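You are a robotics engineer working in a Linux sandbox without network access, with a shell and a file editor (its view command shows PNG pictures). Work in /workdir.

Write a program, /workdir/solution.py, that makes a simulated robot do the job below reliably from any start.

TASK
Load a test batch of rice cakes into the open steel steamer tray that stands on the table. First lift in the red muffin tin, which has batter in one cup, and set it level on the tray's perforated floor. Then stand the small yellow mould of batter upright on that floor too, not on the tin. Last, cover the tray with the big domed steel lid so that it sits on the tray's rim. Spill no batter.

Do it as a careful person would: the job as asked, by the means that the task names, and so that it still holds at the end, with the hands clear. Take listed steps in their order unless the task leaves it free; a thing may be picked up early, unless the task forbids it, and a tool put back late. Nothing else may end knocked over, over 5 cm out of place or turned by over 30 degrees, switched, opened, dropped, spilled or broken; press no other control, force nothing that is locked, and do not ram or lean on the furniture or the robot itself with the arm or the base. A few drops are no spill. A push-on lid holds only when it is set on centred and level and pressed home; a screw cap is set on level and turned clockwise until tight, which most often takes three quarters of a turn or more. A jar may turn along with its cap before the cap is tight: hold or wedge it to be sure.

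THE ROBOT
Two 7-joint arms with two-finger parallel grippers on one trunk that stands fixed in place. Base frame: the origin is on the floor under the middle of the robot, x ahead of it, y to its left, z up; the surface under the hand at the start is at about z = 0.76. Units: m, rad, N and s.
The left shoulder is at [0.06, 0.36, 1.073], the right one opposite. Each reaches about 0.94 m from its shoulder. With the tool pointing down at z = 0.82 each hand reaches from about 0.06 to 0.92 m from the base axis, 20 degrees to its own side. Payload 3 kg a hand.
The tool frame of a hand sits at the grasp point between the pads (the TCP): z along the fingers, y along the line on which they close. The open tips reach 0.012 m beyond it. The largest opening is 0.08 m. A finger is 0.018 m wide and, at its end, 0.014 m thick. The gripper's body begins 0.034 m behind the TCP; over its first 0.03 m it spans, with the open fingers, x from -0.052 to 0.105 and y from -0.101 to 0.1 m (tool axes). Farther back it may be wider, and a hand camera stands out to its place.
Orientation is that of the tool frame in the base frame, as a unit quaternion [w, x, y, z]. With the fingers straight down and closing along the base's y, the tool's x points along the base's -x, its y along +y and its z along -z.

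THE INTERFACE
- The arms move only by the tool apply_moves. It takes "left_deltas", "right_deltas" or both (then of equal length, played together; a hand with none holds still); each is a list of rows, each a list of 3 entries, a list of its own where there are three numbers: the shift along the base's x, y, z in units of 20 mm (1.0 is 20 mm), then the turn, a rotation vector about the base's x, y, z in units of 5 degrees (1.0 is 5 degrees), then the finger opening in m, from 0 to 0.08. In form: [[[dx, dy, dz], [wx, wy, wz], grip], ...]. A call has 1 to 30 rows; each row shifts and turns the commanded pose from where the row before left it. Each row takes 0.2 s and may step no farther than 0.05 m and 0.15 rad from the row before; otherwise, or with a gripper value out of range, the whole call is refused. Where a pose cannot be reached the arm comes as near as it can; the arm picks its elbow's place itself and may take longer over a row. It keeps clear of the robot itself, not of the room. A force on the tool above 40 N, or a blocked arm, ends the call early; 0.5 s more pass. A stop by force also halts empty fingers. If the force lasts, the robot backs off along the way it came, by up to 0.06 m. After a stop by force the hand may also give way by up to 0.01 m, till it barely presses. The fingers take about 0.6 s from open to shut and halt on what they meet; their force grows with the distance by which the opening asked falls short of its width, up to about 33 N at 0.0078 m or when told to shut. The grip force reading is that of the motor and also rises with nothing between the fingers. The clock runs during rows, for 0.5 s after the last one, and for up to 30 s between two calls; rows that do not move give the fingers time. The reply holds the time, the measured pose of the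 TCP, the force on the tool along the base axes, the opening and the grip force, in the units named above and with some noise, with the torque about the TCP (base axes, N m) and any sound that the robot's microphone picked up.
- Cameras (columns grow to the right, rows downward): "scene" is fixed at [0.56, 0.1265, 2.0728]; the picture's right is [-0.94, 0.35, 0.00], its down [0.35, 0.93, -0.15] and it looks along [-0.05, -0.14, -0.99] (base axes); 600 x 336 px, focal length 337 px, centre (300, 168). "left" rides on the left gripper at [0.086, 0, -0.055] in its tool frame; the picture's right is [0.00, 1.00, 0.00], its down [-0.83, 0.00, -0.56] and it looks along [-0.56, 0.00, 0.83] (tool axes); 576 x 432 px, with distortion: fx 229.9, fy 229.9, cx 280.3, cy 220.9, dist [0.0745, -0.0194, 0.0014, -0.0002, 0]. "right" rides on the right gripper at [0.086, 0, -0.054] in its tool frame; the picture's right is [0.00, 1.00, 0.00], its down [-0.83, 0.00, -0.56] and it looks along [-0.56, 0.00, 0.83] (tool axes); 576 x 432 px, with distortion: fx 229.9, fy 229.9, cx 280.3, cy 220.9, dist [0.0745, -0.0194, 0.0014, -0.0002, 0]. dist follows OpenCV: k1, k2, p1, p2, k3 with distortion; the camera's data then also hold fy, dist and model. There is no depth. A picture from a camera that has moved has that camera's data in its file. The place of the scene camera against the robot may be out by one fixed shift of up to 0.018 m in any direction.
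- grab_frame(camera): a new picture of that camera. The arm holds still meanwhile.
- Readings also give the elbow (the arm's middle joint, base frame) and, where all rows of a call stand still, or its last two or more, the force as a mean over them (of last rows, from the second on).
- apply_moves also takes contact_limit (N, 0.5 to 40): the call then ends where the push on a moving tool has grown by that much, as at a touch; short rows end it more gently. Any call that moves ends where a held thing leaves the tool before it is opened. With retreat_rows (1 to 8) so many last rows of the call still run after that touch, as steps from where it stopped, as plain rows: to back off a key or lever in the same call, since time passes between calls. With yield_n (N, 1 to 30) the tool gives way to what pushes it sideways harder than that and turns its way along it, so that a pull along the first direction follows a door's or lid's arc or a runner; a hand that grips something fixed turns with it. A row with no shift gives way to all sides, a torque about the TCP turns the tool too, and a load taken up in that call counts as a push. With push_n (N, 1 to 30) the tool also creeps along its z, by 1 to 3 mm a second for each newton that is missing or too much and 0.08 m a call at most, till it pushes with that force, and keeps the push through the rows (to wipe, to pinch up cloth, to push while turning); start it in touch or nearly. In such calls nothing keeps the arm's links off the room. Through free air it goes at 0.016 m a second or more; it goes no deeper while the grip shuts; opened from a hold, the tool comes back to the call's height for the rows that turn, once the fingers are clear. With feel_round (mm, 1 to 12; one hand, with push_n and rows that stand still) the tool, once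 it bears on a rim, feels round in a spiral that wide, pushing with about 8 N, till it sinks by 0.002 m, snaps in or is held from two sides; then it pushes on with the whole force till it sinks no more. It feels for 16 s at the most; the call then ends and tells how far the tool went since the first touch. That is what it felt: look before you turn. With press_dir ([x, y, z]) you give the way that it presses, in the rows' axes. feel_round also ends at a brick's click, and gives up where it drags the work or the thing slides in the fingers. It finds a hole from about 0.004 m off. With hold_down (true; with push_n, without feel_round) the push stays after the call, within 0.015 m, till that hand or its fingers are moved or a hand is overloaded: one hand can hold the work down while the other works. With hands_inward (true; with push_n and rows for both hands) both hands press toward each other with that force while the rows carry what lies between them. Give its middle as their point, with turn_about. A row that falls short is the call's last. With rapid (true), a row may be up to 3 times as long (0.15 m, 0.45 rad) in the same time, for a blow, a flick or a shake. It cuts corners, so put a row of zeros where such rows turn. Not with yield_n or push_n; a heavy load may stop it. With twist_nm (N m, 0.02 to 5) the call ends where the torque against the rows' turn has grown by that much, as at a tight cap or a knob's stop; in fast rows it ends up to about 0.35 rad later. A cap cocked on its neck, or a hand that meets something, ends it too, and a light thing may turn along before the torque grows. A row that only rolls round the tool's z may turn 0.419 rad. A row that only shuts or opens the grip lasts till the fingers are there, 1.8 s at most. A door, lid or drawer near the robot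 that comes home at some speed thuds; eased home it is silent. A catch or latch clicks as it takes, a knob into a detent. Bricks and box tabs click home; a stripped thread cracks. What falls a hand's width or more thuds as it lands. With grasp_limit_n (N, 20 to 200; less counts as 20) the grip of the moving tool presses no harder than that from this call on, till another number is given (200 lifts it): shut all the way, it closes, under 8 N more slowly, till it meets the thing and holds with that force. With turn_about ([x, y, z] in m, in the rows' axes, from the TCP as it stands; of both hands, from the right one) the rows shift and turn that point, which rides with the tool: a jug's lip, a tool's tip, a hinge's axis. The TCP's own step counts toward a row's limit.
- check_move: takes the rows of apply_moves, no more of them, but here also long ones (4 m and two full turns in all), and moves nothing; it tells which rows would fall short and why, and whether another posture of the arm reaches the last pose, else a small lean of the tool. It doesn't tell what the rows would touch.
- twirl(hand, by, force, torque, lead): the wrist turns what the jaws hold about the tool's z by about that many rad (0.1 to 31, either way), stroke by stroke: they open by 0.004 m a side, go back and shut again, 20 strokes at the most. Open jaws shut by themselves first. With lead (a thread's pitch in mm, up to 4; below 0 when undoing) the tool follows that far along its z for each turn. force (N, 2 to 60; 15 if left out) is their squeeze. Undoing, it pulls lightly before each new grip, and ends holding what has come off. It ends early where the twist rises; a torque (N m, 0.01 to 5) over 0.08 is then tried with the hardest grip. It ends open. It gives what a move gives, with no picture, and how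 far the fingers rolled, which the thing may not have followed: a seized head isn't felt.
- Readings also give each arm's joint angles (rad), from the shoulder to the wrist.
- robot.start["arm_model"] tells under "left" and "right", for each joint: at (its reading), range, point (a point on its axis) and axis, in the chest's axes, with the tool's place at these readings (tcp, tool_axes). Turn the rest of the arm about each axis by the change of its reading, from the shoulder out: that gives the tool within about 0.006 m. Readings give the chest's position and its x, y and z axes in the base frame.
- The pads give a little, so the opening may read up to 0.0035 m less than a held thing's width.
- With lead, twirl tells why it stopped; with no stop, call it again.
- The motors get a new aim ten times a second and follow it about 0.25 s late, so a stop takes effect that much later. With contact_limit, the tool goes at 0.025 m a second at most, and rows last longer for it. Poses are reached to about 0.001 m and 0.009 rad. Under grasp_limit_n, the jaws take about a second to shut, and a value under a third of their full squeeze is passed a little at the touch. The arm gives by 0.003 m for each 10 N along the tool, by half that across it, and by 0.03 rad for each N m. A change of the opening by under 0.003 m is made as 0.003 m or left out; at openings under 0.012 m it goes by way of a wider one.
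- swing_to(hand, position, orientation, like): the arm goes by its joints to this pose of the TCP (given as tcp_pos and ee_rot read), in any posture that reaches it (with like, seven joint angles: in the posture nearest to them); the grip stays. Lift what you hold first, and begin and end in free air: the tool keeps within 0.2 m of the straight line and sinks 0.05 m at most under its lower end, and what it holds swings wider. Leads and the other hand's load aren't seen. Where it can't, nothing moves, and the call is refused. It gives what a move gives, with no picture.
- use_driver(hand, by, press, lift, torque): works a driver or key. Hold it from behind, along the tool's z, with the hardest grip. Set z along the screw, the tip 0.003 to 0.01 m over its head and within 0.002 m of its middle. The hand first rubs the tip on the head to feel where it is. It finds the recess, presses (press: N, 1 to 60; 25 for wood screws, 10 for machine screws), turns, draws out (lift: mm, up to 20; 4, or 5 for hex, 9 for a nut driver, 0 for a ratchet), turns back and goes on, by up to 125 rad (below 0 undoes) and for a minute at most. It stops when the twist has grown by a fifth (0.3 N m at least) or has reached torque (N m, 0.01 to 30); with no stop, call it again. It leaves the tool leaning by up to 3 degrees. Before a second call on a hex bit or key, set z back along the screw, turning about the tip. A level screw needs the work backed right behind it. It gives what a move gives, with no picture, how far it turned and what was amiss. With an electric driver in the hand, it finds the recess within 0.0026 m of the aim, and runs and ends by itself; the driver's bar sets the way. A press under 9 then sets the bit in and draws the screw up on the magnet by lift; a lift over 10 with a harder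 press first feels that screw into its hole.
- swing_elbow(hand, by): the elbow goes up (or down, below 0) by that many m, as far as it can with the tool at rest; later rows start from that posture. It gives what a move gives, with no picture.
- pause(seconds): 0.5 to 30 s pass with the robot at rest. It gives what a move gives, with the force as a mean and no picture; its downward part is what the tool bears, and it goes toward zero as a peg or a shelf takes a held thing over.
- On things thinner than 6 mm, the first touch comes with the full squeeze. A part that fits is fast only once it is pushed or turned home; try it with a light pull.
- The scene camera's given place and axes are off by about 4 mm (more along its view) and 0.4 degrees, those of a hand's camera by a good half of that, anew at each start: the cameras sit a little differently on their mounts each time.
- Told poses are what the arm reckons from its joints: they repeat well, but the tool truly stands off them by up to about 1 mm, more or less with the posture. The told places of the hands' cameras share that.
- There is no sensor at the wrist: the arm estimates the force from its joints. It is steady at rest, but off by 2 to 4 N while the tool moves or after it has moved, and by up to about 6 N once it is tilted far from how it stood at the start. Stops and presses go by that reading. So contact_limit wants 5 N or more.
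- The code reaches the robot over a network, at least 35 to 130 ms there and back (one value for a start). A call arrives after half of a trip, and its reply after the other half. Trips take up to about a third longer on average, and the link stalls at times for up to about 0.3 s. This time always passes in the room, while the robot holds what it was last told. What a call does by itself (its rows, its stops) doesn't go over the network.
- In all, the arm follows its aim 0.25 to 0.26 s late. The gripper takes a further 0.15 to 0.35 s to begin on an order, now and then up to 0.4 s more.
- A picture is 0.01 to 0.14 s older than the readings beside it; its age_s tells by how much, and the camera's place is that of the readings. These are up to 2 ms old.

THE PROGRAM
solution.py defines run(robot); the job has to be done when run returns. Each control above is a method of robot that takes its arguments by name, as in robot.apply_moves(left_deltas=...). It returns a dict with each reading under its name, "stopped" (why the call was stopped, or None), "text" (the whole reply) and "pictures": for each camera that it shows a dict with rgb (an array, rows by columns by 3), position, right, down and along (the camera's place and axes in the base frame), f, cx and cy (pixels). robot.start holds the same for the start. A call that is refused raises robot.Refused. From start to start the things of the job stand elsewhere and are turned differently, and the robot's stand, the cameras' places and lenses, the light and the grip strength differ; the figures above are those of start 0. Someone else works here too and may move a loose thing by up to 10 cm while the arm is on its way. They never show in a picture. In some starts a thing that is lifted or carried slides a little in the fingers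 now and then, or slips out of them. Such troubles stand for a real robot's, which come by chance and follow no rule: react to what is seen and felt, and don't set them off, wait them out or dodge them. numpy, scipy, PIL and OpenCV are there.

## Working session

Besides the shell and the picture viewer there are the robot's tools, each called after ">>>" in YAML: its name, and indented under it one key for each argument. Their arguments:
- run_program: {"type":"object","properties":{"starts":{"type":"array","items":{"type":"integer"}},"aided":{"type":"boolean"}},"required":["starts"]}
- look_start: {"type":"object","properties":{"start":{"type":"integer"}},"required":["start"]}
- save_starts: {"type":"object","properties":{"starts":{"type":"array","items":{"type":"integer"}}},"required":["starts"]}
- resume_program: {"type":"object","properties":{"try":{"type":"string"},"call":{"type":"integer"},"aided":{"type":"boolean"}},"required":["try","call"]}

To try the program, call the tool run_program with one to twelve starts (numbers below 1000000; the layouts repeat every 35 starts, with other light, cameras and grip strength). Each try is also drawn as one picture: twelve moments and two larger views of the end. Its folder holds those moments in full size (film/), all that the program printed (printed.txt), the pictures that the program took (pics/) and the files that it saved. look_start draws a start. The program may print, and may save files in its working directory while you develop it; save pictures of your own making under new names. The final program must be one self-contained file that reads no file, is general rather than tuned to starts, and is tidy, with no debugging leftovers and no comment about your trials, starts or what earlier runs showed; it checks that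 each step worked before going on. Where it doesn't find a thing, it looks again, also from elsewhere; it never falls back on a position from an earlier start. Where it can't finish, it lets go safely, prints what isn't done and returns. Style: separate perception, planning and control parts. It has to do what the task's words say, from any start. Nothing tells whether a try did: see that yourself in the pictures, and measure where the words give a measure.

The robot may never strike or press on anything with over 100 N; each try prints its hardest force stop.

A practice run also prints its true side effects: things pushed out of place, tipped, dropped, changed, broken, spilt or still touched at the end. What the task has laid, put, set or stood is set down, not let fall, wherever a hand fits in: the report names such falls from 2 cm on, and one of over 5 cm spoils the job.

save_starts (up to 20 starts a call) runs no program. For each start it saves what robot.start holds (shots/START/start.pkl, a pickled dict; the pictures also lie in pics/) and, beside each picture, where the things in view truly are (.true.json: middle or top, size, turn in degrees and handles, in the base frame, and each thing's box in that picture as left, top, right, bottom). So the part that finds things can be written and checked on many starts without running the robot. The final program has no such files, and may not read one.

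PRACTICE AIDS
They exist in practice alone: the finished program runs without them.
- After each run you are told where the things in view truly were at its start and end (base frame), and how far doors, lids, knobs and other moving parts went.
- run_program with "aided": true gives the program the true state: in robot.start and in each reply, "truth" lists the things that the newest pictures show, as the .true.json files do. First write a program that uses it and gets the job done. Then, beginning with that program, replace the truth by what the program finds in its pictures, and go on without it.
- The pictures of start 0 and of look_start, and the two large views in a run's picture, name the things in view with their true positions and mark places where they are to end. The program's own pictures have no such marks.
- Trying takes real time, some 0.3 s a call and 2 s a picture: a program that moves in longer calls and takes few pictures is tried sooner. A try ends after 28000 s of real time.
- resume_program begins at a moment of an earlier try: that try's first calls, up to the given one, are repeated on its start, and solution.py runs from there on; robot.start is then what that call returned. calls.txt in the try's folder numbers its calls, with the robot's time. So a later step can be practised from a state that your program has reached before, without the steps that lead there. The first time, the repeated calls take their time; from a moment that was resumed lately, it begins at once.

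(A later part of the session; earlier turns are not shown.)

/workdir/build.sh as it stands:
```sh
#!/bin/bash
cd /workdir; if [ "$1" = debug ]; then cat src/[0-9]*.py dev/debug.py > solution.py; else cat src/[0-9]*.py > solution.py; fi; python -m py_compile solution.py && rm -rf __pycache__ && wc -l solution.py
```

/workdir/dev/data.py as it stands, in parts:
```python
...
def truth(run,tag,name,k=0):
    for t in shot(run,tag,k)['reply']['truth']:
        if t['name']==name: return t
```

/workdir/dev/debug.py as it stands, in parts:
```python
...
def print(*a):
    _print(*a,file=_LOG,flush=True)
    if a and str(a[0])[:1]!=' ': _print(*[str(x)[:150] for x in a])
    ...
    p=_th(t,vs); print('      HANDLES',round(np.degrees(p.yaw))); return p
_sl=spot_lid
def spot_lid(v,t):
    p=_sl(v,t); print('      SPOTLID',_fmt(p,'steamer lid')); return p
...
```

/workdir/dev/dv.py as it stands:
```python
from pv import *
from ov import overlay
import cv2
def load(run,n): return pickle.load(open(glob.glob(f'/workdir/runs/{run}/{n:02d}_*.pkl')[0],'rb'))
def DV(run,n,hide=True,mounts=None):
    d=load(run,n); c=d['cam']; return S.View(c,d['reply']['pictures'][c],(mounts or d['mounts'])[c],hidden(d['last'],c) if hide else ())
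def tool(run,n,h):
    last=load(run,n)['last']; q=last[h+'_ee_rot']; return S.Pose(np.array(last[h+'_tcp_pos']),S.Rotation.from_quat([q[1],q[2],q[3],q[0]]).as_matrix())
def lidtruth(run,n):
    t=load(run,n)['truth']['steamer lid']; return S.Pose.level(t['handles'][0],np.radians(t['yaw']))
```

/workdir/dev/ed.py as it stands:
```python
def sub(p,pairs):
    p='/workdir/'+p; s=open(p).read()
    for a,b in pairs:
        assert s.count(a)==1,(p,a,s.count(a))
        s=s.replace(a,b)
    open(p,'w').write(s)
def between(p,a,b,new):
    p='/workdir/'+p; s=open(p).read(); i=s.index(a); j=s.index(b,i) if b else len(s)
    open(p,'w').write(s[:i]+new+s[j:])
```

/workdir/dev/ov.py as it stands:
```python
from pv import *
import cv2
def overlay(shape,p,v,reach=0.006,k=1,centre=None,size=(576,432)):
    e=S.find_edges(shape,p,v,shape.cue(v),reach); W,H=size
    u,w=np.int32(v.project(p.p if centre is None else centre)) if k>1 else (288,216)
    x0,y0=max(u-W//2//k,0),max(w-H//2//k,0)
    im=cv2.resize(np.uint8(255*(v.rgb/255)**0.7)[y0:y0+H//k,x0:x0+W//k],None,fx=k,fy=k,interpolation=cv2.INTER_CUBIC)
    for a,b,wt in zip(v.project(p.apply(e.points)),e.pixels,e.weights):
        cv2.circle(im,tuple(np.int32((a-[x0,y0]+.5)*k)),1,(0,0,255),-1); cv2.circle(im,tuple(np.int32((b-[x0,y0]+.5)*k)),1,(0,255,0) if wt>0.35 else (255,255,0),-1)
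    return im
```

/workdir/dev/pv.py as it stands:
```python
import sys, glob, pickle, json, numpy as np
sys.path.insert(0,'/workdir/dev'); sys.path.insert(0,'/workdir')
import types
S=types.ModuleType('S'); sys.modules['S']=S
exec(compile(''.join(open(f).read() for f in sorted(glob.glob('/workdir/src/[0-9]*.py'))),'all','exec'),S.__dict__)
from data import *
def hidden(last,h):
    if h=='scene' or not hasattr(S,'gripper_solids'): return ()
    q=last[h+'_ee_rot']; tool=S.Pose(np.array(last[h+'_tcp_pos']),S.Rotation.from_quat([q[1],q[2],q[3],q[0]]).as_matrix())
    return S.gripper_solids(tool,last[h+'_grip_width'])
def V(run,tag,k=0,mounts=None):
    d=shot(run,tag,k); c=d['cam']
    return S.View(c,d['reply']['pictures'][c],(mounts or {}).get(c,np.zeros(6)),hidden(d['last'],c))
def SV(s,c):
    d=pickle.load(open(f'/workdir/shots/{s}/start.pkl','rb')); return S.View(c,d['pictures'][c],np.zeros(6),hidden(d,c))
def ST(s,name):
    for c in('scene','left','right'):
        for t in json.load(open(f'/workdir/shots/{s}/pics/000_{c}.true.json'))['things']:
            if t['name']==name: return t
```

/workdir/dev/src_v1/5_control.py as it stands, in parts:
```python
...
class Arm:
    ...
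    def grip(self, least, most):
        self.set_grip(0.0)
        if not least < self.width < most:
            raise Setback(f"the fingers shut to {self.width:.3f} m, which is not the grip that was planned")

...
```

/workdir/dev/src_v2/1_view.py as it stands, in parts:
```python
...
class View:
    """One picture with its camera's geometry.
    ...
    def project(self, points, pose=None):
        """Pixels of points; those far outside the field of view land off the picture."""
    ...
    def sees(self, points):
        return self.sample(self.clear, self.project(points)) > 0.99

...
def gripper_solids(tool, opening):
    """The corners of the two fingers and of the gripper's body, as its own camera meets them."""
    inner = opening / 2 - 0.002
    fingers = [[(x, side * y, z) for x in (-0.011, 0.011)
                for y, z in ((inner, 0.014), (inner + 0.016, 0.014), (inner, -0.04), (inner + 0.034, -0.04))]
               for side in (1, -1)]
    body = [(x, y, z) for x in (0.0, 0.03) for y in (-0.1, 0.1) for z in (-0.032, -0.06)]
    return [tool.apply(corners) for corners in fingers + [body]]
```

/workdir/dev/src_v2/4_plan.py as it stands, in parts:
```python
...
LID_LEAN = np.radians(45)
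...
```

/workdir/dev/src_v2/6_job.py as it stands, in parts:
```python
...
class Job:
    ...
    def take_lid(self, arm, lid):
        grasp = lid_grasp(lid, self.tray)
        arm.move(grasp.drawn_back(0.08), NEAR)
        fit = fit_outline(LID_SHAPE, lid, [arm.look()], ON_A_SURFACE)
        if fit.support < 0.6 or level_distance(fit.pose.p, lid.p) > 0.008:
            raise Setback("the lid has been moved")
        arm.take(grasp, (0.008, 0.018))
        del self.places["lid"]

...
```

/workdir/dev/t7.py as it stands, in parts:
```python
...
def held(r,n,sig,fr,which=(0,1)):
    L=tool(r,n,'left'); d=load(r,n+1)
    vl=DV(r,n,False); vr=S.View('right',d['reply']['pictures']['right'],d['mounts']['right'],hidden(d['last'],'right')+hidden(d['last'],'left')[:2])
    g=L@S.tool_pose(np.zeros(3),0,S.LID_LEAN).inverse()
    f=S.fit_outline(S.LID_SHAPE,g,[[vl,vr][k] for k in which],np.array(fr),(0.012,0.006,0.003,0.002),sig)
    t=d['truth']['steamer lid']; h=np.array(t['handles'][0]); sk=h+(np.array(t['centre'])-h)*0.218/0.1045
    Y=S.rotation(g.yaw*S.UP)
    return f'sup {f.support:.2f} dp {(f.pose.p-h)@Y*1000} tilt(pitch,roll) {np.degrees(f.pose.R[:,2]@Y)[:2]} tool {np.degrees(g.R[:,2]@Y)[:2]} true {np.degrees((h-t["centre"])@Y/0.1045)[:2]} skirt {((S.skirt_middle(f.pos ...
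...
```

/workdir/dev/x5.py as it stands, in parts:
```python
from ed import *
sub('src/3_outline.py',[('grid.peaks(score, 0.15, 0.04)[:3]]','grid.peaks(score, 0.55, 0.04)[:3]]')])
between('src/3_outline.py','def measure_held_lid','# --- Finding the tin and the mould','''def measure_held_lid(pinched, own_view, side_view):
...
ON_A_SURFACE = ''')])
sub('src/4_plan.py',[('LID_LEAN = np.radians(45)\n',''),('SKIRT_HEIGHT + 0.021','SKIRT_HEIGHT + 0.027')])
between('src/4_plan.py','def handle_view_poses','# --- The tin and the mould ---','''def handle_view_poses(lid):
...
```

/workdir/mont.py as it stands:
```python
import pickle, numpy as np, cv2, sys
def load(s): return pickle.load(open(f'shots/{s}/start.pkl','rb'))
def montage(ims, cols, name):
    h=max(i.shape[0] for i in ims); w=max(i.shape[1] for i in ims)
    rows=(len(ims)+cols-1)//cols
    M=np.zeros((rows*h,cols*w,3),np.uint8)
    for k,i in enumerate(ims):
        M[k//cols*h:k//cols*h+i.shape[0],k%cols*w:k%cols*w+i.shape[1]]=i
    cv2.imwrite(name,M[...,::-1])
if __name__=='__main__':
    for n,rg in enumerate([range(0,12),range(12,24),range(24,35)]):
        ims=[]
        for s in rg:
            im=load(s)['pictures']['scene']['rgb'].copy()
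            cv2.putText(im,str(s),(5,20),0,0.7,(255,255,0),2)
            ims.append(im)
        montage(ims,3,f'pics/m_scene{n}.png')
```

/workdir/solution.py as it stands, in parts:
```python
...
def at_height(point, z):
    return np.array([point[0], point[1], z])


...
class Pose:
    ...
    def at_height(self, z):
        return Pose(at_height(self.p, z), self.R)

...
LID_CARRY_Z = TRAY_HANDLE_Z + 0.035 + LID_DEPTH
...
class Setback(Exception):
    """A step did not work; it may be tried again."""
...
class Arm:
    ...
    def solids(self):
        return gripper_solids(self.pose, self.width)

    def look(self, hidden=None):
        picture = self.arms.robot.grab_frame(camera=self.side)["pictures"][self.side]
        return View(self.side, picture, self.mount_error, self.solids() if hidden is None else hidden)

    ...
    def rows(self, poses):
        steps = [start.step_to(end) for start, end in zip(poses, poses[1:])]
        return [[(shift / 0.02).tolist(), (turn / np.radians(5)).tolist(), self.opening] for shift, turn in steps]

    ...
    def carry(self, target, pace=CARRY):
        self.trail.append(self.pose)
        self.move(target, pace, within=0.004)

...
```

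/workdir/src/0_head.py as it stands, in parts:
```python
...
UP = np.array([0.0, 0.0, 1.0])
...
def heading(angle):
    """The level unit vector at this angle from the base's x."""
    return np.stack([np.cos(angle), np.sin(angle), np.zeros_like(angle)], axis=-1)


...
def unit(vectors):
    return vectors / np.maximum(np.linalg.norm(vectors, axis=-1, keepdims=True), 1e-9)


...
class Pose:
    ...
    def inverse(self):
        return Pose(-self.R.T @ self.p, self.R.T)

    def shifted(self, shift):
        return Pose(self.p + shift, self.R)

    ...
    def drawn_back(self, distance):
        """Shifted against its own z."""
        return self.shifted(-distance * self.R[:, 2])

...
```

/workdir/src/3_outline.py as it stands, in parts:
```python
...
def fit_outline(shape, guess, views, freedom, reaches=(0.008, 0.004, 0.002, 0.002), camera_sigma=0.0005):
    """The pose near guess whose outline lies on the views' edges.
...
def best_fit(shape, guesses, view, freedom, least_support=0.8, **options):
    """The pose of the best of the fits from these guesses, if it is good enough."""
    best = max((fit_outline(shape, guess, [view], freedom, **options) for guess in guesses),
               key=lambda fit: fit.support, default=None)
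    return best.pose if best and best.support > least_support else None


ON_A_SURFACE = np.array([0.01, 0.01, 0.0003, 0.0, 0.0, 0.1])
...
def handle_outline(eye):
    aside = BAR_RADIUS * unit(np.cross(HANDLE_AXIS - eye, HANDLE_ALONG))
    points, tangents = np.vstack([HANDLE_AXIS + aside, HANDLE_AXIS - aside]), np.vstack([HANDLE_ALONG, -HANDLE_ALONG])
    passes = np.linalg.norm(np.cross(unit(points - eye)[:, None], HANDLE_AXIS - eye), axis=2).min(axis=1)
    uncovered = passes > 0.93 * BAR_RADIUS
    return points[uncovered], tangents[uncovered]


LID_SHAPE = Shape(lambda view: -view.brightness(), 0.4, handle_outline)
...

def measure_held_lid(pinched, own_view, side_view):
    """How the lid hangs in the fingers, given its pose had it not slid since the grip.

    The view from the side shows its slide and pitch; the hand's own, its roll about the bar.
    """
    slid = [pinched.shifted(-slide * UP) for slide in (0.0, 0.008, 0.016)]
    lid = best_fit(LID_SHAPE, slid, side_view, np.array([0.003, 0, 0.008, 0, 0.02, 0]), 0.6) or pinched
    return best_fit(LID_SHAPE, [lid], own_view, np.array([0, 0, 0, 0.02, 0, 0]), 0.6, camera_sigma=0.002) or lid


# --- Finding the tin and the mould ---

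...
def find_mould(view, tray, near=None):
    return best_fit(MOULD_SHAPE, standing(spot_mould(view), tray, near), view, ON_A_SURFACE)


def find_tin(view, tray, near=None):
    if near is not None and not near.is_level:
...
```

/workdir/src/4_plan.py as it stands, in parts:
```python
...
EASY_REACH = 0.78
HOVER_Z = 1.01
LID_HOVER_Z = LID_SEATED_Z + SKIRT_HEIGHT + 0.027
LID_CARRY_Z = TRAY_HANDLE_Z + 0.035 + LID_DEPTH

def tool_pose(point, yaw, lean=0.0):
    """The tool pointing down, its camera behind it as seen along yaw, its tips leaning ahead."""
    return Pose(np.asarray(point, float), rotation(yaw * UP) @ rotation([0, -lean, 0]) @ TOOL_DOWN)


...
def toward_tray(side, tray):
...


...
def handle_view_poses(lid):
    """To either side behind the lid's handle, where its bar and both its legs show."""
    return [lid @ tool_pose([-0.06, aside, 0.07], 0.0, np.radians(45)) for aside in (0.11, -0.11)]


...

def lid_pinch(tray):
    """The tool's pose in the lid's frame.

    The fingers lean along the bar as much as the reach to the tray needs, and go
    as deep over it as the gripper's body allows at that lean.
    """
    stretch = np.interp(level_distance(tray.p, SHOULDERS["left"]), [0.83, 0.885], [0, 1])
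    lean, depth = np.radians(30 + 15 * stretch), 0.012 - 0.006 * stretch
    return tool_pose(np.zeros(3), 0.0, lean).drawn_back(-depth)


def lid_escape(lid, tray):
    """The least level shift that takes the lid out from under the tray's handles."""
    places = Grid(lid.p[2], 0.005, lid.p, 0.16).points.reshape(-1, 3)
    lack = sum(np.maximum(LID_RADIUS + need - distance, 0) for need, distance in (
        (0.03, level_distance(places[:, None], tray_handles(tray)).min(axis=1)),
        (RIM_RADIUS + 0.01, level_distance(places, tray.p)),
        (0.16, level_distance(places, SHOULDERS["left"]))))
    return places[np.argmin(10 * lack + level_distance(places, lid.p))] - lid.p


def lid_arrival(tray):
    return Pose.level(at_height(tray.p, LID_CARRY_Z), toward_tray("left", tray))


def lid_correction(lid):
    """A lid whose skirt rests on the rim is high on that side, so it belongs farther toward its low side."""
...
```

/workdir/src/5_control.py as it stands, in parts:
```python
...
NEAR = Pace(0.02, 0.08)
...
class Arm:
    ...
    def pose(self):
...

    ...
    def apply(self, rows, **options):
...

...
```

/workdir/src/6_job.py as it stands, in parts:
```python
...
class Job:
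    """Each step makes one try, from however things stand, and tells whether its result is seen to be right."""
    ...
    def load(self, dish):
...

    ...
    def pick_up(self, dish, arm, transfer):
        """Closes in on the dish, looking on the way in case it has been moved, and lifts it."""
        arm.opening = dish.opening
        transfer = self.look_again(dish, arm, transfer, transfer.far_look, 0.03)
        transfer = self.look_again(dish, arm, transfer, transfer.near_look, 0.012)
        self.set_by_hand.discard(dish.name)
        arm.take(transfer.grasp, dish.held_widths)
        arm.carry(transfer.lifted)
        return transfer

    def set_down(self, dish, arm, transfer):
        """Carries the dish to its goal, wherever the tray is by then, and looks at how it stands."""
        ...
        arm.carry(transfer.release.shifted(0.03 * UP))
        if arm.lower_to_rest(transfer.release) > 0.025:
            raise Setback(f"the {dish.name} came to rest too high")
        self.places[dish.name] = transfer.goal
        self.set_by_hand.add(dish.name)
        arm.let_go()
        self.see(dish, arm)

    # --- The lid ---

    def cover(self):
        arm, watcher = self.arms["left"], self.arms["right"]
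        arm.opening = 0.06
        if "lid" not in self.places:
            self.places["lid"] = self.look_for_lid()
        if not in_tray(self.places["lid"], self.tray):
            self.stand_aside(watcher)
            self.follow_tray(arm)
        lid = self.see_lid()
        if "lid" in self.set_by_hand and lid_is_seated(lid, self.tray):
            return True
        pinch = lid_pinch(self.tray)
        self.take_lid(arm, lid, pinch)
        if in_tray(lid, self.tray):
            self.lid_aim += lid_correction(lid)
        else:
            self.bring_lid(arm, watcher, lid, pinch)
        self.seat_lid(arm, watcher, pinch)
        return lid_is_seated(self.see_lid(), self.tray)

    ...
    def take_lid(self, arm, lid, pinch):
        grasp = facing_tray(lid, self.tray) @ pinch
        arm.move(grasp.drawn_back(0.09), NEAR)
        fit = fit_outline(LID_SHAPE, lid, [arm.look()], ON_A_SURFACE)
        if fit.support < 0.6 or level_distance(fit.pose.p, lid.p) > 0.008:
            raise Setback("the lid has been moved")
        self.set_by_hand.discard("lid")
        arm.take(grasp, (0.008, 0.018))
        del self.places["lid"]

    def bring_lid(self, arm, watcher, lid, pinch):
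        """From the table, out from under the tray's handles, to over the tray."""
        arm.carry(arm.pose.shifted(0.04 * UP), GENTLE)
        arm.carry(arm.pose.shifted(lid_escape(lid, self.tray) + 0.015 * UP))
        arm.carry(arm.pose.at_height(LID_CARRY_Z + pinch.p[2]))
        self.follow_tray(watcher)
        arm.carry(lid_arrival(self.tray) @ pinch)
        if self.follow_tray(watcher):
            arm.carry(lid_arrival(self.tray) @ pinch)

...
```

```bash
cd /workdir/dev; cat > x6.py <<'E'
from ed import *
between('src/4_plan.py','def lid_pinch','def lid_escape','')
sub('src/4_plan.py',[('''# --- The lid ---

''','''# --- The lid ---

# The tool in the lid's frame. It leans along the bar, for reach, and holds the bar high on
# its pads, which leaves room for a slide; behind the pads the fingers would not grip it.
LID_PINCH = tool_pose(-0.006 * UP, 0.0, LID_LEAN)


'''),
('HOVER_Z = 1.01\n','HOVER_Z = 1.01\nLID_LEAN = np.radians(45)\n'),
('0.0, np.radians(45)) for aside','0.0, LID_LEAN) for aside'),
('toward_tray("left", tray))\n\n\ndef lid_correction','toward_tray("left", tray)) @ LID_PINCH\n\n\ndef lid_correction')])
sub('src/3_outline.py',[('near), view, ON_A_SURFACE)\n\n\ndef find_tin','near), view, ON_A_SURFACE, 0.65)\n\n\ndef find_tin')])
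p='/workdir/src/6_job.py'; s=open(p).read()
s=s.replace('        pinch = lid_pinch(self.tray)\n','').replace(', pinch)',')').replace('lid_arrival(self.tray) @ pinch','lid_arrival(self.tray)').replace('pinch','LID_PINCH').replace('drawn_back(0.09), NEAR','drawn_back(0.08), NEAR')
open(p,'w').write(s)
E
python x6.py; cat > e15.py <<'E'
from dv import *
for run in sorted(f for r in('019','020','022','023') for f in glob.glob(f'/workdir/runs/{r}_*')):
    fs=[f for f in sorted(glob.glob(run+'/*seat_lid*.pkl')) if pickle.load(open(f,'rb'))['cam']=='left'][:1]
    for f in fs:
        d=pickle.load(open(f,'rb')); last=d['last']; q=last['left_ee_rot']
        tool=S.Pose(np.array(last['left_tcp_pos']),S.Rotation.from_quat([q[1],q[2],q[3],q[0]]).as_matrix())
        pin=tool@S.tool_pose(np.zeros(3),0.0,np.radians(45)).inverse()
        v=S.View('left',d['reply']['pictures']['left'],d['mounts']['left'])
        t=d['truth']['steamer lid']; out=[]
        for fr in ([0,0,0.008,0.02,0,0],[0,0,0.008,0.02,0.02,0]):
            fit=max((S.fit_outline(S.LID_SHAPE,pin.shifted(-s*S.UP),[v],np.array(fr),camera_sigma=0.0005) for s in(0,0.008,0.016)),key=lambda f:f.support)
            out.append(f'{(pin.p[2]-fit.pose.p[2])*1000:5.1f} ({fit.support:.2f})')
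        print(run[-12:],f"true {(pin.p[2]-t['handles'][0][2])*1000:5.1f}",*out)
E
python e15.py
```

```text
/019_start10 true   0.6   3.0 (0.90)   4.4 (0.90)
/019_start11 true   0.0   1.1 (0.93)   6.2 (0.93)
/019_start19 true   5.1   8.1 (1.00)   9.7 (0.93)
/019_start23 true  13.5  15.4 (0.97)  16.3 (1.00)
/019_start24 true  11.0  12.7 (1.00)  13.8 (0.94)
/019_start27 true   6.8   6.4 (0.77)   8.3 (0.93)
/019_start28 true   0.0   2.0 (0.97)   2.4 (0.97)
s/019_start3 true   1.1  -0.6 (0.83)   1.0 (0.87)
/019_start31 true  -0.3   2.1 (0.93)  -0.6 (0.93)
s/019_start4 true  -0.9   0.5 (0.97)   3.4 (0.97)
s/019_start7 true   7.0   6.3 (0.93)   9.8 (1.00)
s/019_start8 true   1.5   3.2 (0.90)   3.9 (0.93)
/020_start27 true   6.4   7.1 (0.80)   9.0 (0.93)
s/020_start7 true  10.3  11.5 (0.97)  12.5 (1.00)
22_start1050 true   2.2   6.4 (1.00)   4.4 (0.93)
22_start1206 true   4.5   9.9 (0.80)   7.2 (0.93)
/023_start22 true   0.0   5.3 (0.87)   2.9 (0.93)
/023_start26 true   3.8   6.1 (0.93)   4.9 (0.97)
/023_start29 true   0.9   2.4 (0.90)   7.0 (0.87)
/023_start30 true  -1.0   3.0 (0.73)   1.0 (0.97)
/023_start32 true  12.6  14.7 (0.97)  15.5 (1.00)
/023_start34 true  -0.4   4.0 (0.87)  -1.0 (0.90)
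/023_start49 true   5.8   8.0 (0.83)   9.8 (0.93)
```

```bash
cd /workdir/dev; cat > x7.py <<'E'
from ed import *
between('src/3_outline.py','def measure_held_lid','# --- Finding the tin and the mould','''def slid_poses(pinched):
    """Guesses for a held lid, given its pose had it not slid since the grip."""
    return [pinched.shifted(-slide * UP) for slide in (0.0, 0.008, 0.016)]


def measure_slide(pinched, own_view):
    """Roughly how far the lid has slid down in the fingers."""
    lid = best_fit(LID_SHAPE, slid_poses(pinched), own_view, np.array([0, 0, 0.008, 0.02, 0, 0]), 0.6) or pinched
    return pinched.p[2] - lid.p[2]


def measure_held_lid(pinched, own_view, side_view):
    """How the lid hangs: the view from the side shows its slide and pitch; the hand's own, its roll about the bar."""
    lid = best_fit(LID_SHAPE, slid_poses(pinched), side_view, np.array([0.003, 0, 0.008, 0, 0.02, 0]), 0.6) or pinched
    return best_fit(LID_SHAPE, [lid], own_view, np.array([0, 0, 0, 0.02, 0, 0]), 0.6, camera_sigma=0.002) or lid


''')
sub('src/6_job.py',[('''        arm.carry(arm.pose.at_height(LID_CARRY_Z + LID_PINCH.p[2]))
''','''        arm.carry(arm.pose.at_height(LID_CARRY_Z + LID_PINCH.p[2]))
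        if measure_slide(arm.pose @ LID_PINCH.inverse(), arm.look(hidden=())) > 0.01:
            raise Setback("the lid has slid in the fingers and needs a new grip")
'''),
('''        arm.carry(transfer.lifted)
''','''        arm.carry(transfer.lifted)
        if arm.width < dish.held_widths[0]:
            raise Setback(f"the {dish.name} has slid in the fingers and needs a new grip")
''')])
sub('dev/debug.py',[("_sl=spot_lid\n","""_ms=measure_slide
def measure_slide(p,v):
    s=_ms(p,v); t=_SPY[0].truth.get('steamer lid'); print('      SLIDE',round(s*1000,1),t and round((p.p[2]-t[1]['handles'][0][2])*1000,1)); return s
_sl=spot_lid
""")])
E
python x7.py; cat > force.py <<'E'

_ms2=measure_slide; _once=set()
def measure_slide(p,v):
    s=_ms2(p,v)
    if 'lid' not in _once: _once.add('lid'); return 0.02
    return s
_pu=Job.pick_up
def _pu2(s,dish,arm,tr):
    r=_pu(s,dish,arm,tr)
    if dish.name not in _once: _once.add(dish.name); raise Setback('forced regrip')
    return r
Job.pick_up=_pu2
E
cd ..; ./build.sh debug; cat dev/force.py >> solution.py; sed -n '/# --- The lid ---/,/^def run/p' src/6_job.py
```

```text
1516 solution.py
    # --- The lid ---

    def cover(self):
        arm, watcher = self.arms["left"], self.arms["right"]
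        arm.opening = 0.06
        if "lid" not in self.places:
            self.places["lid"] = self.look_for_lid()
        if not in_tray(self.places["lid"], self.tray):
            self.stand_aside(watcher)
            self.follow_tray(arm)
        lid = self.see_lid()
        if "lid" in self.set_by_hand and lid_is_seated(lid, self.tray):
            return True
        self.take_lid(arm, lid)
        if in_tray(lid, self.tray):
            self.lid_aim += lid_correction(lid)
        else:
            self.bring_lid(arm, watcher, lid)
        self.seat_lid(arm, watcher)
        return lid_is_seated(self.see_lid(), self.tray)

    def look_for_lid(self):
        """A lid that is not seen on the table is looked for, from close by, on the tray."""
        try:
            return self.search("lid", lambda view: spot_lid(view, self.tray), "left")
        except Setback:
            return Pose.level(at_height(self.tray.p, LID_SEATED_Z), toward_tray("left", self.tray))

    def see_lid(self):
        """Measures the lid from both sides of its handle."""
        arm, guess = self.arms["left"], self.places.pop("lid")
        views = [arm.view_from(pose) for pose in handle_view_poses(facing_tray(guess, self.tray))]
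        if in_tray(guess, self.tray):
            views.append(self.arms["right"].view_from(broadside_pose(self.tray)))
            lid = measure_lid(views, guess, ANY_WAY, 0.03)
        else:
            lid = measure_lid(views, guess, ON_A_SURFACE, 0.12)
        if lid is None:
            raise Setback("the lid's handle is not where it was expected")
        self.places["lid"] = lid
        return lid

    def take_lid(self, arm, lid):
        grasp = facing_tray(lid, self.tray) @ LID_PINCH
        arm.move(grasp.drawn_back(0.08), NEAR)
        fit = fit_outline(LID_SHAPE, lid, [arm.look()], ON_A_SURFACE)
        if fit.support < 0.6 or level_distance(fit.pose.p, lid.p) > 0.008:
            raise Setback("the lid has been moved")
        self.set_by_hand.discard("lid")
        arm.take(grasp, (0.008, 0.018))
        del self.places["lid"]

    def bring_lid(self, arm, watcher, lid):
        """From the table, out from under the tray's handles, to over the tray."""
        arm.carry(arm.pose.shifted(0.04 * UP), GENTLE)
        arm.carry(arm.pose.shifted(lid_escape(lid, self.tray) + 0.015 * UP))
        arm.carry(arm.pose.at_height(LID_CARRY_Z + LID_PINCH.p[2]))
        if measure_slide(arm.pose @ LID_PINCH.inverse(), arm.look(hidden=())) > 0.01:
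            raise Setback("the lid has slid in the fingers and needs a new grip")
        self.follow_tray(watcher)
        arm.carry(lid_arrival(self.tray))
        if self.follow_tray(watcher):
            arm.carry(lid_arrival(self.tray))

    def seat_lid(self, arm, watcher):
        """Levels and centres the hanging lid over the rim, lowers it till it rests, and lets go."""
        arm.carry(arm.pose.at_height(LID_HOVER_Z + LID_PINCH.p[2]))
        watcher.move(broadside_pose(self.tray), within=ROUGHLY)
        for _ in range(3):
            own_view, side_view = arm.look(hidden=()), watcher.look(watcher.solids() + arm.solids()[:2])
            lid = measure_held_lid(arm.pose @ LID_PINCH.inverse(), own_view, side_view)
            goal = Pose.level(at_height(self.tray.p + self.lid_aim, lid.p[2]), lid.yaw)
            arm.move(goal @ lid.inverse() @ arm.pose, FEEL)
            if level_distance([lid.p, skirt_middle(lid)], goal.p).max() < 0.003:
                break
        arm.lower_to_rest(arm.pose.shifted((LID_SEATED_Z - goal.p[2]) * UP))
        self.places["lid"] = goal.at_height(LID_SEATED_Z)
        self.set_by_hand.add("lid")
        arm.let_go()


def run(robot):
```

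>>> run_program:
  starts: [33,23]
  aided: true

```text
start 33: the program ran to its end; ended at 284 s after 172 calls; force stops 0; side effects: none; picture: runs/027_start33/film.png
truly, at the start (base frame, m): spare muffin tin middle [0.36, -0.23, 0.776], turned 0.0 degrees; upper steamer tray top [0.72, -0.05, 0.763], turned -70.0 degrees; puto mould middle [0.308, -0.01, 0.775], turned 131.0 degrees; steamer lid middle [0.47, 0.35, 0.874], turned -90.0 degrees; rim of the upper steamer tray top [0.72, -0.05, 0.866], turned -78.0 degrees
truly, at the end (base frame, m): steamer lid middle [0.72, -0.049, 0.984], turned -32.0 degrees; anthurium leaf middle [0.912, -0.404, 1.012], turned to 0.1 degrees (shut -25.0, open 35.0); anthurium flower middle [0.976, -0.457, 1.108], turned to 0.0 degrees (shut -25.0, open 35.0); anthurium flower middle [1.035, -0.328, 1.143], turned to -0.0 degrees (shut -25.0, open 35.0); part-topped muffin tin middle [0.64, -0.502, 0.776], turned 127.0 degrees; anthurium leaf middle [0.94, -0.473, 0.93], turned to 0.1 degrees (shut -25.0, open 35.0)
truly, parts that move: anthurium leaf turns from -25 (shut) to 35 (open) degrees: 0 at the start, 0 to 0.1 on the way, 0.1 at the end; anthurium leaf turns from -25 (shut) to 35 (open) degrees: 0 at the start, 0 to 0 on the way, 0 at the end; anthurium leaf turns from -25 (shut) to 35 (open) degrees: 0.1 at the start, 0.1 to 0.1 on the way, 0.1 at the end; anthurium leaf turns from -25 (shut) to 35 (open) degrees: 0 at the start, 0 to 0 on the way, 0 at the end; anthurium flower turns from -25 (shut) to 35 (open) degrees: -0 at the start, -0 to -0 on the way, -0 at the end; anthurium leaf turns from -25 (shut) to 35 (open) degrees: 0.1 at the start, 0.1 to 0.1 on the way, 0.1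 at the end; anthurium leaf turns from -25 (shut) to 35 (open) degrees: 0.1 at the start, 0.1 to 0.1 on the way, 0.1 at the end; anthurium flower turns from -25 (shut) to 35 (open) degrees: 0 at the start, 0 to 0 on the way, 0 at the end
While setting the tin on the tray's floor: forced regrip.
While standing the mould on the tray's floor: forced regrip.
While covering the tray with the lid: the lid has slid in the fingers and needs a new grip.
Done: the tin and the mould stand in the tray, and the lid sits on its rim.

start 23: the program ran to its end; ended at 284 s after 170 calls; force stops 0; side effects: none; picture: runs/027_start23/film.png
truly, at the start (base frame, m): spare muffin tin middle [0.41, -0.23, 0.776], turned 0.0 degrees; upper steamer tray top [0.77, -0.05, 0.763], turned -70.0 degrees; puto mould middle [0.302, -0.014, 0.775], turned -82.0 degrees; steamer lid middle [0.52, 0.35, 0.874], turned -90.0 degrees; rim of the upper steamer tray top [0.77, -0.05, 0.866], turned -78.0 degrees; anthurium leaf middle [0.962, -0.404, 1.012], turned to 0.1 degrees (shut -25.0, open 35.0); anthurium flower middle [1.026, -0.457, 1.108], turned to 0.0 degrees (shut -25.0, open 35.0); part-topped muffin tin middle [0.69, -0.502, 0.776], turned 127.0 degrees
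truly, at the end (base frame, m): steamer lid middle [0.771, -0.051, 0.984], turned -30.0 degrees; anthurium leaf middle [0.962, -0.404, 1.012], turned to 0.1 degrees (shut -25.0, open 35.0); anthurium flower middle [1.026, -0.457, 1.108], turned to 0.0 degrees (shut -25.0, open 35.0); anthurium flower middle [1.085, -0.328, 1.143], turned to -0.0 degrees (shut -25.0, open 35.0); part-topped muffin tin middle [0.69, -0.502, 0.776], turned 127.0 degrees; anthurium leaf middle [0.99, -0.473, 0.93], turned to 0.1 degrees (shut -25.0, open 35.0)
truly, parts that move: anthurium leaf turns from -25 (shut) to 35 (open) degrees: 0.1 at the start, 0.1 to 0.1 on the way, 0.1 at the end; anthurium flower turns from -25 (shut) to 35 (open) degrees: 0 at the start, 0 to 0 on the way, 0 at the end; anthurium leaf turns from -25 (shut) to 35 (open) degrees: 0.1 at the start, 0.1 to 0.1 on the way, 0.1 at the end; anthurium leaf turns from -25 (shut) to 35 (open) degrees: 0 at the start, 0 to 0 on the way, 0 at the end; anthurium leaf turns from -25 (shut) to 35 (open) degrees: 0 at the start, 0 to 0 on the way, 0 at the end; anthurium flower turns from -25 (shut) to 35 (open) degrees: -0 at the start, -0 to -0 on the way, -0 at the end; anthurium leaf turns from -25 (shut) to 35 (open) degrees: 0.1 at the start, 0.1 to 0.1 on the way, 0.1 at the end; anthurium leaf turns from -25 (shut) to 35 (open) degrees: 0.1 at the start, 0.1 to 0.1 on the way, 0.1 at the end
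While setting the tin on the tray's floor: forced regrip.
While standing the mould on the tray's floor: forced regrip.
While covering the tray with the lid: the lid has slid in the fingers and needs a new grip.
Done: the tin and the mould stand in the tray, and the lid sits on its rim.
```

```bash
cd /workdir; python dev/rep.py 027 | cut -c1-220 | grep -v While; python dev/slide.py 027; for r in runs/027*; do grep -h SLIDE $r/log.txt | tr -d '\n'; echo; awk '/cover.seat_lid/{f=1} f' $r/log.txt | grep FIT | sed -E 's/ \[[^]]*\] yaw [-0-9.]*//; s/up \[[^]]*\]//' | cut -c12-110; done; cp solution.py dev/sol_027.py; grep -n "" runs/027_start33/calls.txt | tail -24 | cut -d: -f2 | tr '\n' ';'
```

```text
027_start23 t=283.6 tinw=[0.0308, 0.03, 0.0269, 0.0242] cal=[0.4, -1.2, -0.0] lid:0.87 lid:0.87 lid:0.73 lid:0.87 lid:0.8 lid:0.77 trayMoved=[0.0, 0.0] | n tin [12, -32] z0.779 t0 | mould [-49, 97] z0.778 t0 | r lid [1, 
027_start33 t=284.0 tinw=[0.0302, 0.0294, 0.0302, 0.0294] cal=[0.5, -0.9, -0.0] lid:0.83 lid:0.77 lid:0.8 lid:0.83 lid:0.77 trayMoved=[0.0, 0.0] | n tin [12, -33] z0.779 t0 | mould [-35, 101] z0.778 t0 | r lid [0, 1] z0.
027_start23 n tin 0/30.0 0/30.0 7/26.9 14/24.2 14/23.8 14/23.8 
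      SLIDE -2.8 -1.7      SLIDE -1.0 0.7
 lid 1 sup 0.96 tilt 0.58  ERR [-0.4, -0.1, -1.9] skirtERR [1.7, -2.8]
 lid 1 sup 0.96 tilt 0.59  ERR [-0.4, -0.1, -1.9] skirtERR [1.8, -2.8]
 lid 1 sup 0.97 tilt 0.57  ERR [-0.4, -0.1, -2.2] skirtERR [1.7, -2.8]
 lid 1 sup 0.77 tilt 0.92  ERR [-0.4, -0.1, -2.2] skirtERR [2.8, -0.9]
 lid 3 sup 0.99 tilt 0.24  ERR [-0.1, -0.1, -0.8] skirtERR [-0.7, 0.6]
      SLIDE -0.7 0.4      SLIDE -1.6 -0.2
 lid 1 sup 0.97 tilt 0.81  ERR [0.3, -1.5, -1.8] skirtERR [2.7, -3.4]
 lid 1 sup 0.99 tilt 0.73  ERR [0.3, -1.5, -1.8] skirtERR [2.5, -3.2]
 lid 1 sup 0.97 tilt 0.34  ERR [0.4, -1.6, -1.8] skirtERR [1.3, -2.5]
 lid 1 sup 0.83 tilt 0.86  ERR [0.3, -1.5, -1.8] skirtERR [3.6, -1.5]
 lid 1 sup 1.00 tilt 0.86  ERR [0.5, -1.7, -1.9] skirtERR [1.5, -2.5]
 lid 1 sup 1.00 tilt 0.86  ERR [0.5, -1.6, -2.0] skirtERR [1.5, -2.4]
 lid 1 sup 0.97 tilt 0.78  ERR [0.5, -1.5, -2.3] skirtERR [1.9, -2.5]
 lid 1 sup 0.77 tilt 0.61  ERR [0.5, -1.7, -1.9] skirtERR [2.5, -0.9]
 lid 3 sup 1.00 tilt 0.23  ERR [0.3, -0.6, -0.9] skirtERR [-0.5, -0.9]
149 250.7 s grab_frame;150 258.1 s apply_moves;151 259.0 s apply_moves;152 259.9 s apply_moves;153 259.9 s grab_frame;154 262.1 s apply_moves;155 264.1 s apply_moves;156 264.1 s grab_frame;157 264.1 s grab_frame;158 265.8 s apply_moves;159 265.8 s grab_frame;160 265.9 s grab_frame;161 267.4 s apply_moves;162 270.8 s apply_moves;163 272.5 s apply_moves;164 273.9 s apply_moves;165 275.0 s apply_moves;166 275.1 s grab_frame;167 277.6 s apply_moves;168 277.6 s grab_frame;169 278.4 s apply_moves;170 278.5 s grab_frame;171 282.1 s apply_moves;172 284.0 s apply_moves;
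```

```bash
cd /workdir/dev; cat > e16.py <<'E'
from dv import *
from mont import montage
ims=[]
for run in sys.argv[1:]:
    fs=sorted(glob.glob(f'/workdir/runs/{run}/*seat_lid*.pkl'))[:2]
    for f in fs:
        d=pickle.load(open(f,'rb')); c=d['cam']; last=d['last']
        hid=() if c=='left' else hidden(last,'right')+hidden(last,'left')[:2]
        v=S.View(c,d['reply']['pictures'][c],d['mounts'][c],hid)
        t=d['truth']['steamer lid']; h=np.array(t['handles'][0]); up=S.unit(h-np.array(t['centre']))
        x=S.heading(np.radians(t['yaw'])); y=S.unit(np.cross(up,x)); lid=S.Pose(h,np.column_stack([np.cross(y,up),y,up]))
        pts,_=S.handle_outline(lid.inverse().apply(v.pose.p)); P=lid.apply(pts); px=v.project(P); seen=v.sees(P)
        k=3 if c=='right' else 2; w,hh=480//k,390//k; cx,cy=np.int32(px.mean(axis=0))
        x0,y0=max(cx-w//2,0),min(max(cy-hh//2,0),432-hh)
        im=cv2.resize(v.rgb[y0:y0+hh,x0:x0+w].astype(np.uint8),None,fx=k,fy=k,interpolation=cv2.INTER_CUBIC)
        for p,s in zip(px,seen): cv2.circle(im,tuple(np.int32((p-[x0,y0]+0.5)*k)),1,(0,255,0) if s else (255,0,0),-1)
        ims.append(im)
montage(ims,2,'/workdir/pics/held.png')
E
python e16.py 027_start23 023_start34
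```

```text
(no output)
```

View /workdir/pics/held.png

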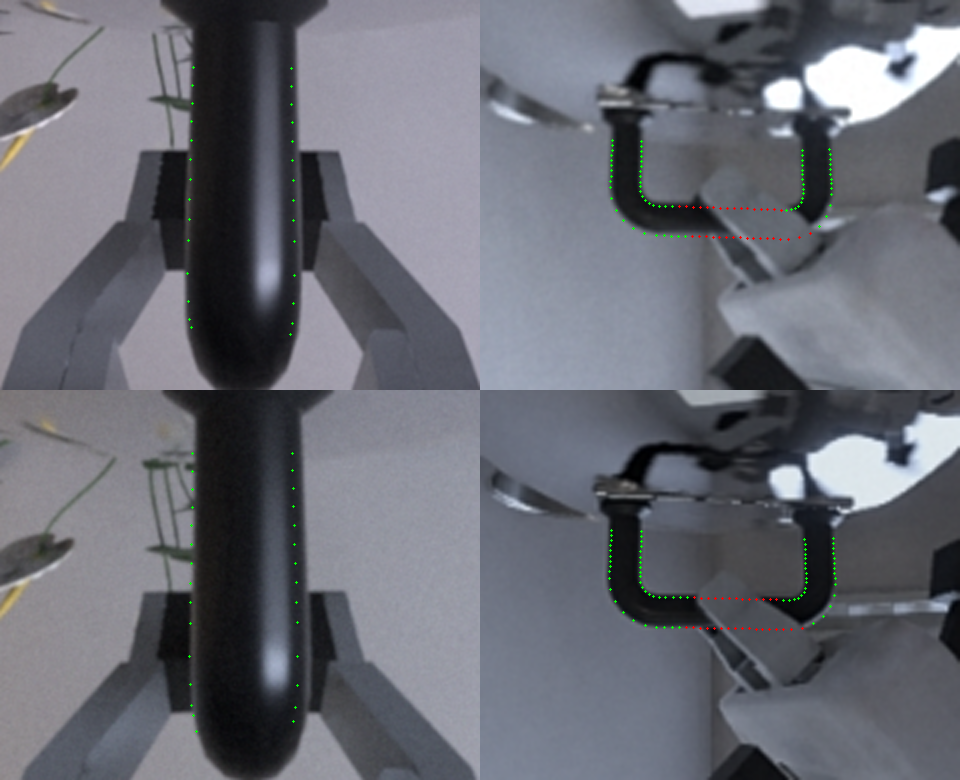

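```bash
cd /workdir/dev; cat > x8.py <<'E'
from ed import *
sub('src/6_job.py',[('watcher.solids() + arm.solids()[:2])','watcher.solids() + arm.solids())')])
sub('src/1_view.py',[('''"""The corners of the two fingers and of the gripper's body, as its own camera meets them."""''','''"""The corners of the two fingers and of the edge of the gripper's body that comes into view."""''')])
E
python x8.py; cat > force2.py <<'E'

_once=set()
_bl=Job.bring_lid
def _bl2(s,arm,w,lid):
    _bl(s,arm,w,lid)
    if _once: return
    _once.add(1)
    if s.tray.p[0]>0.75:
        arm.opening=0.03; arm.apply(arm.rows([arm.pose]*3)); arm.opening=0.0
        raise Setback('forced drop')
    s.lid_aim+=np.array([0.009,-0.008,0]) if s.tray.p[1]>-0.15 else np.array([-0.011,0.0,0])
Job.bring_lid=_bl2
E
cd ..; ./build.sh debug; cat dev/force2.py >> solution.py
```

```text
1516 solution.py
```

>>> run_program:
  starts: [0,24,27]
  aided: true

```text
start 0: the program ran to its end; ended at 266 s after 189 calls; force stops 0; side effects: none; picture: runs/028_start0/film.png
truly, at the start (base frame, m): spare muffin tin middle [0.36, -0.28, 0.776], turned 0.0 degrees; upper steamer tray top [0.72, -0.1, 0.763], turned -70.0 degrees; puto mould middle [0.265, 0.008, 0.775], turned -127.0 degrees; steamer lid middle [0.47, 0.3, 0.874], turned -90.0 degrees; rim of the upper steamer tray top [0.72, -0.1, 0.866], turned -78.0 degrees; sauce ladle middle [0.82, 0.39, 0.79], turned -6.0 degrees; anthurium leaf middle [0.912, -0.454, 1.012], turned to 0.1 degrees (shut -25.0, open 35.0)
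truly, at the end (base frame, m): steamer lid middle [0.72, -0.101, 0.984], turned -35.0 degrees; anthurium leaf middle [0.912, -0.454, 1.012], turned to 0.1 degrees (shut -25.0, open 35.0); anthurium flower middle [0.976, -0.507, 1.108], turned to 0.0 degrees (shut -25.0, open 35.0); part-topped muffin tin middle [0.64, -0.552, 0.776], turned 127.0 degrees
truly, parts that move: anthurium leaf turns from -25 (shut) to 35 (open) degrees: 0.1 at the start, 0 to 0.1 on the way, 0.1 at the end; anthurium leaf turns from -25 (shut) to 35 (open) degrees: 0.1 at the start, 0.1 to 0.1 on the way, 0.1 at the end; anthurium leaf turns from -25 (shut) to 35 (open) degrees: 0 at the start, 0 to 0 on the way, 0 at the end; anthurium leaf turns from -25 (shut) to 35 (open) degrees: 0 at the start, 0 to 0 on the way, 0 at the end; anthurium flower turns from -25 (shut) to 35 (open) degrees: -0 at the start, -0 to -0 on the way, -0 at the end; anthurium leaf turns from -25 (shut) to 35 (open) degrees: 0.1 at the start, 0.1 to 0.1 on the way, 0.1 at the end; anthurium leaf turns from -25 (shut) to 35 (open) degrees: 0.1 at the start, 0.1 to 0.1 on the way, 0.1 at the end; anthurium flower turns from -25 (shut) to 35 (open) degrees: 0 at the start, 0 to 0 on the way, 0 at the end
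Done: the tin and the mould stand in the tray, and the lid sits on its rim.

start 24: the program ran to its end; ended at 247 s after 159 calls; force stops 0; side effects: steamer lid was dropped, not set down; picture: runs/028_start24/film.png
truly, at the start (base frame, m): spare muffin tin middle [0.46, -0.28, 0.776], turned 0.0 degrees; upper steamer tray top [0.82, -0.1, 0.763], turned -70.0 degrees; puto mould middle [0.419, -0.032, 0.775], turned -135.0 degrees; steamer lid middle [0.57, 0.3, 0.874], turned -90.0 degrees; rim of the upper steamer tray top [0.82, -0.1, 0.866], turned -78.0 degrees
truly, at the end (base frame, m): steamer lid middle [0.819, -0.101, 0.984], turned -31.0 degrees; anthurium leaf middle [1.012, -0.453, 1.012], turned to 0.1 degrees (shut -25.0, open 35.0); anthurium flower middle [1.076, -0.507, 1.108], turned to 0.0 degrees (shut -25.0, open 35.0); part-topped muffin tin middle [0.74, -0.552, 0.776], turned 127.0 degrees
truly, parts that move: anthurium leaf turns from -25 (shut) to 35 (open) degrees: 0.1 at the start, 0.1 to 0.1 on the way, 0.1 at the end; anthurium leaf turns from -25 (shut) to 35 (open) degrees: 0 at the start, 0 to 0 on the way, 0 at the end; anthurium leaf turns from -25 (shut) to 35 (open) degrees: 0 at the start, 0 to 0 on the way, 0 at the end; anthurium flower turns from -25 (shut) to 35 (open) degrees: -0 at the start, -0 to -0 on the way, -0 at the end; anthurium leaf turns from -25 (shut) to 35 (open) degrees: 0.1 at the start, 0.1 to 0.1 on the way, 0.1 at the end; anthurium leaf turns from -25 (shut) to 35 (open) degrees: 0.1 at the start, 0.1 to 0.1 on the way, 0.1 at the end; anthurium flower turns from -25 (shut) to 35 (open) degrees: 0 at the start, 0 to 0 on the way, 0 at the end; anthurium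 flower turns from -25 (shut) to 35 (open) degrees: 0 at the start, 0 to 0 on the way, 0 at the end
While covering the tray with the lid: it slipped out of the fingers.
While covering the tray with the lid: forced drop.
Done: the tin and the mould stand in the tray, and the lid sits on its rim.

start 27: the program ran to its end; ended at 301 s after 219 calls; force stops 0; side effects: none; picture: runs/028_start27/film.png
truly, at the start (base frame, m): spare muffin tin middle [0.36, -0.38, 0.776], turned 0.0 degrees; upper steamer tray top [0.72, -0.2, 0.763], turned -70.0 degrees; puto mould middle [0.32, -0.196, 0.775], turned -93.0 degrees; steamer lid middle [0.47, 0.2, 0.874], turned -90.0 degrees; rim of the upper steamer tray top [0.72, -0.2, 0.866], turned -78.0 degrees
truly, at the end (base frame, m): steamer lid middle [0.724, -0.196, 0.984], turned -41.0 degrees; anthurium leaf middle [0.912, -0.553, 1.012], turned to 0.1 degrees (shut -25.0, open 35.0)
truly, parts that move: anthurium leaf turns from -25 (shut) to 35 (open) degrees: 0.1 at the start, 0.1 to 0.1 on the way, 0.1 at the end; anthurium leaf turns from -25 (shut) to 35 (open) degrees: 0 at the start, 0 to 0 on the way, 0 at the end; anthurium leaf turns from -25 (shut) to 35 (open) degrees: 0.1 at the start, 0.1 to 0.1 on the way, 0.1 at the end; anthurium leaf turns from -25 (shut) to 35 (open) degrees: 0.1 at the start, 0.1 to 0.1 on the way, 0.1 at the end; anthurium leaf turns from -25 (shut) to 35 (open) degrees: 0.1 at the start, 0.1 to 0.1 on the way, 0.1 at the end; anthurium leaf turns from -25 (shut) to 35 (open) degrees: 0 at the start, 0 to 0 on the way, 0 at the end; anthurium flower turns from -25 (shut) to 35 (open) degrees: -0 at the start, -0 to -0 on the way,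 0 at the end; anthurium's soil slides from 0 (shut) to 1 (open) mm: -0 at the start, -0 to -0 on the way, -0 at the end
Done: the tin and the mould stand in the tray, and the lid sits on its rim.
```

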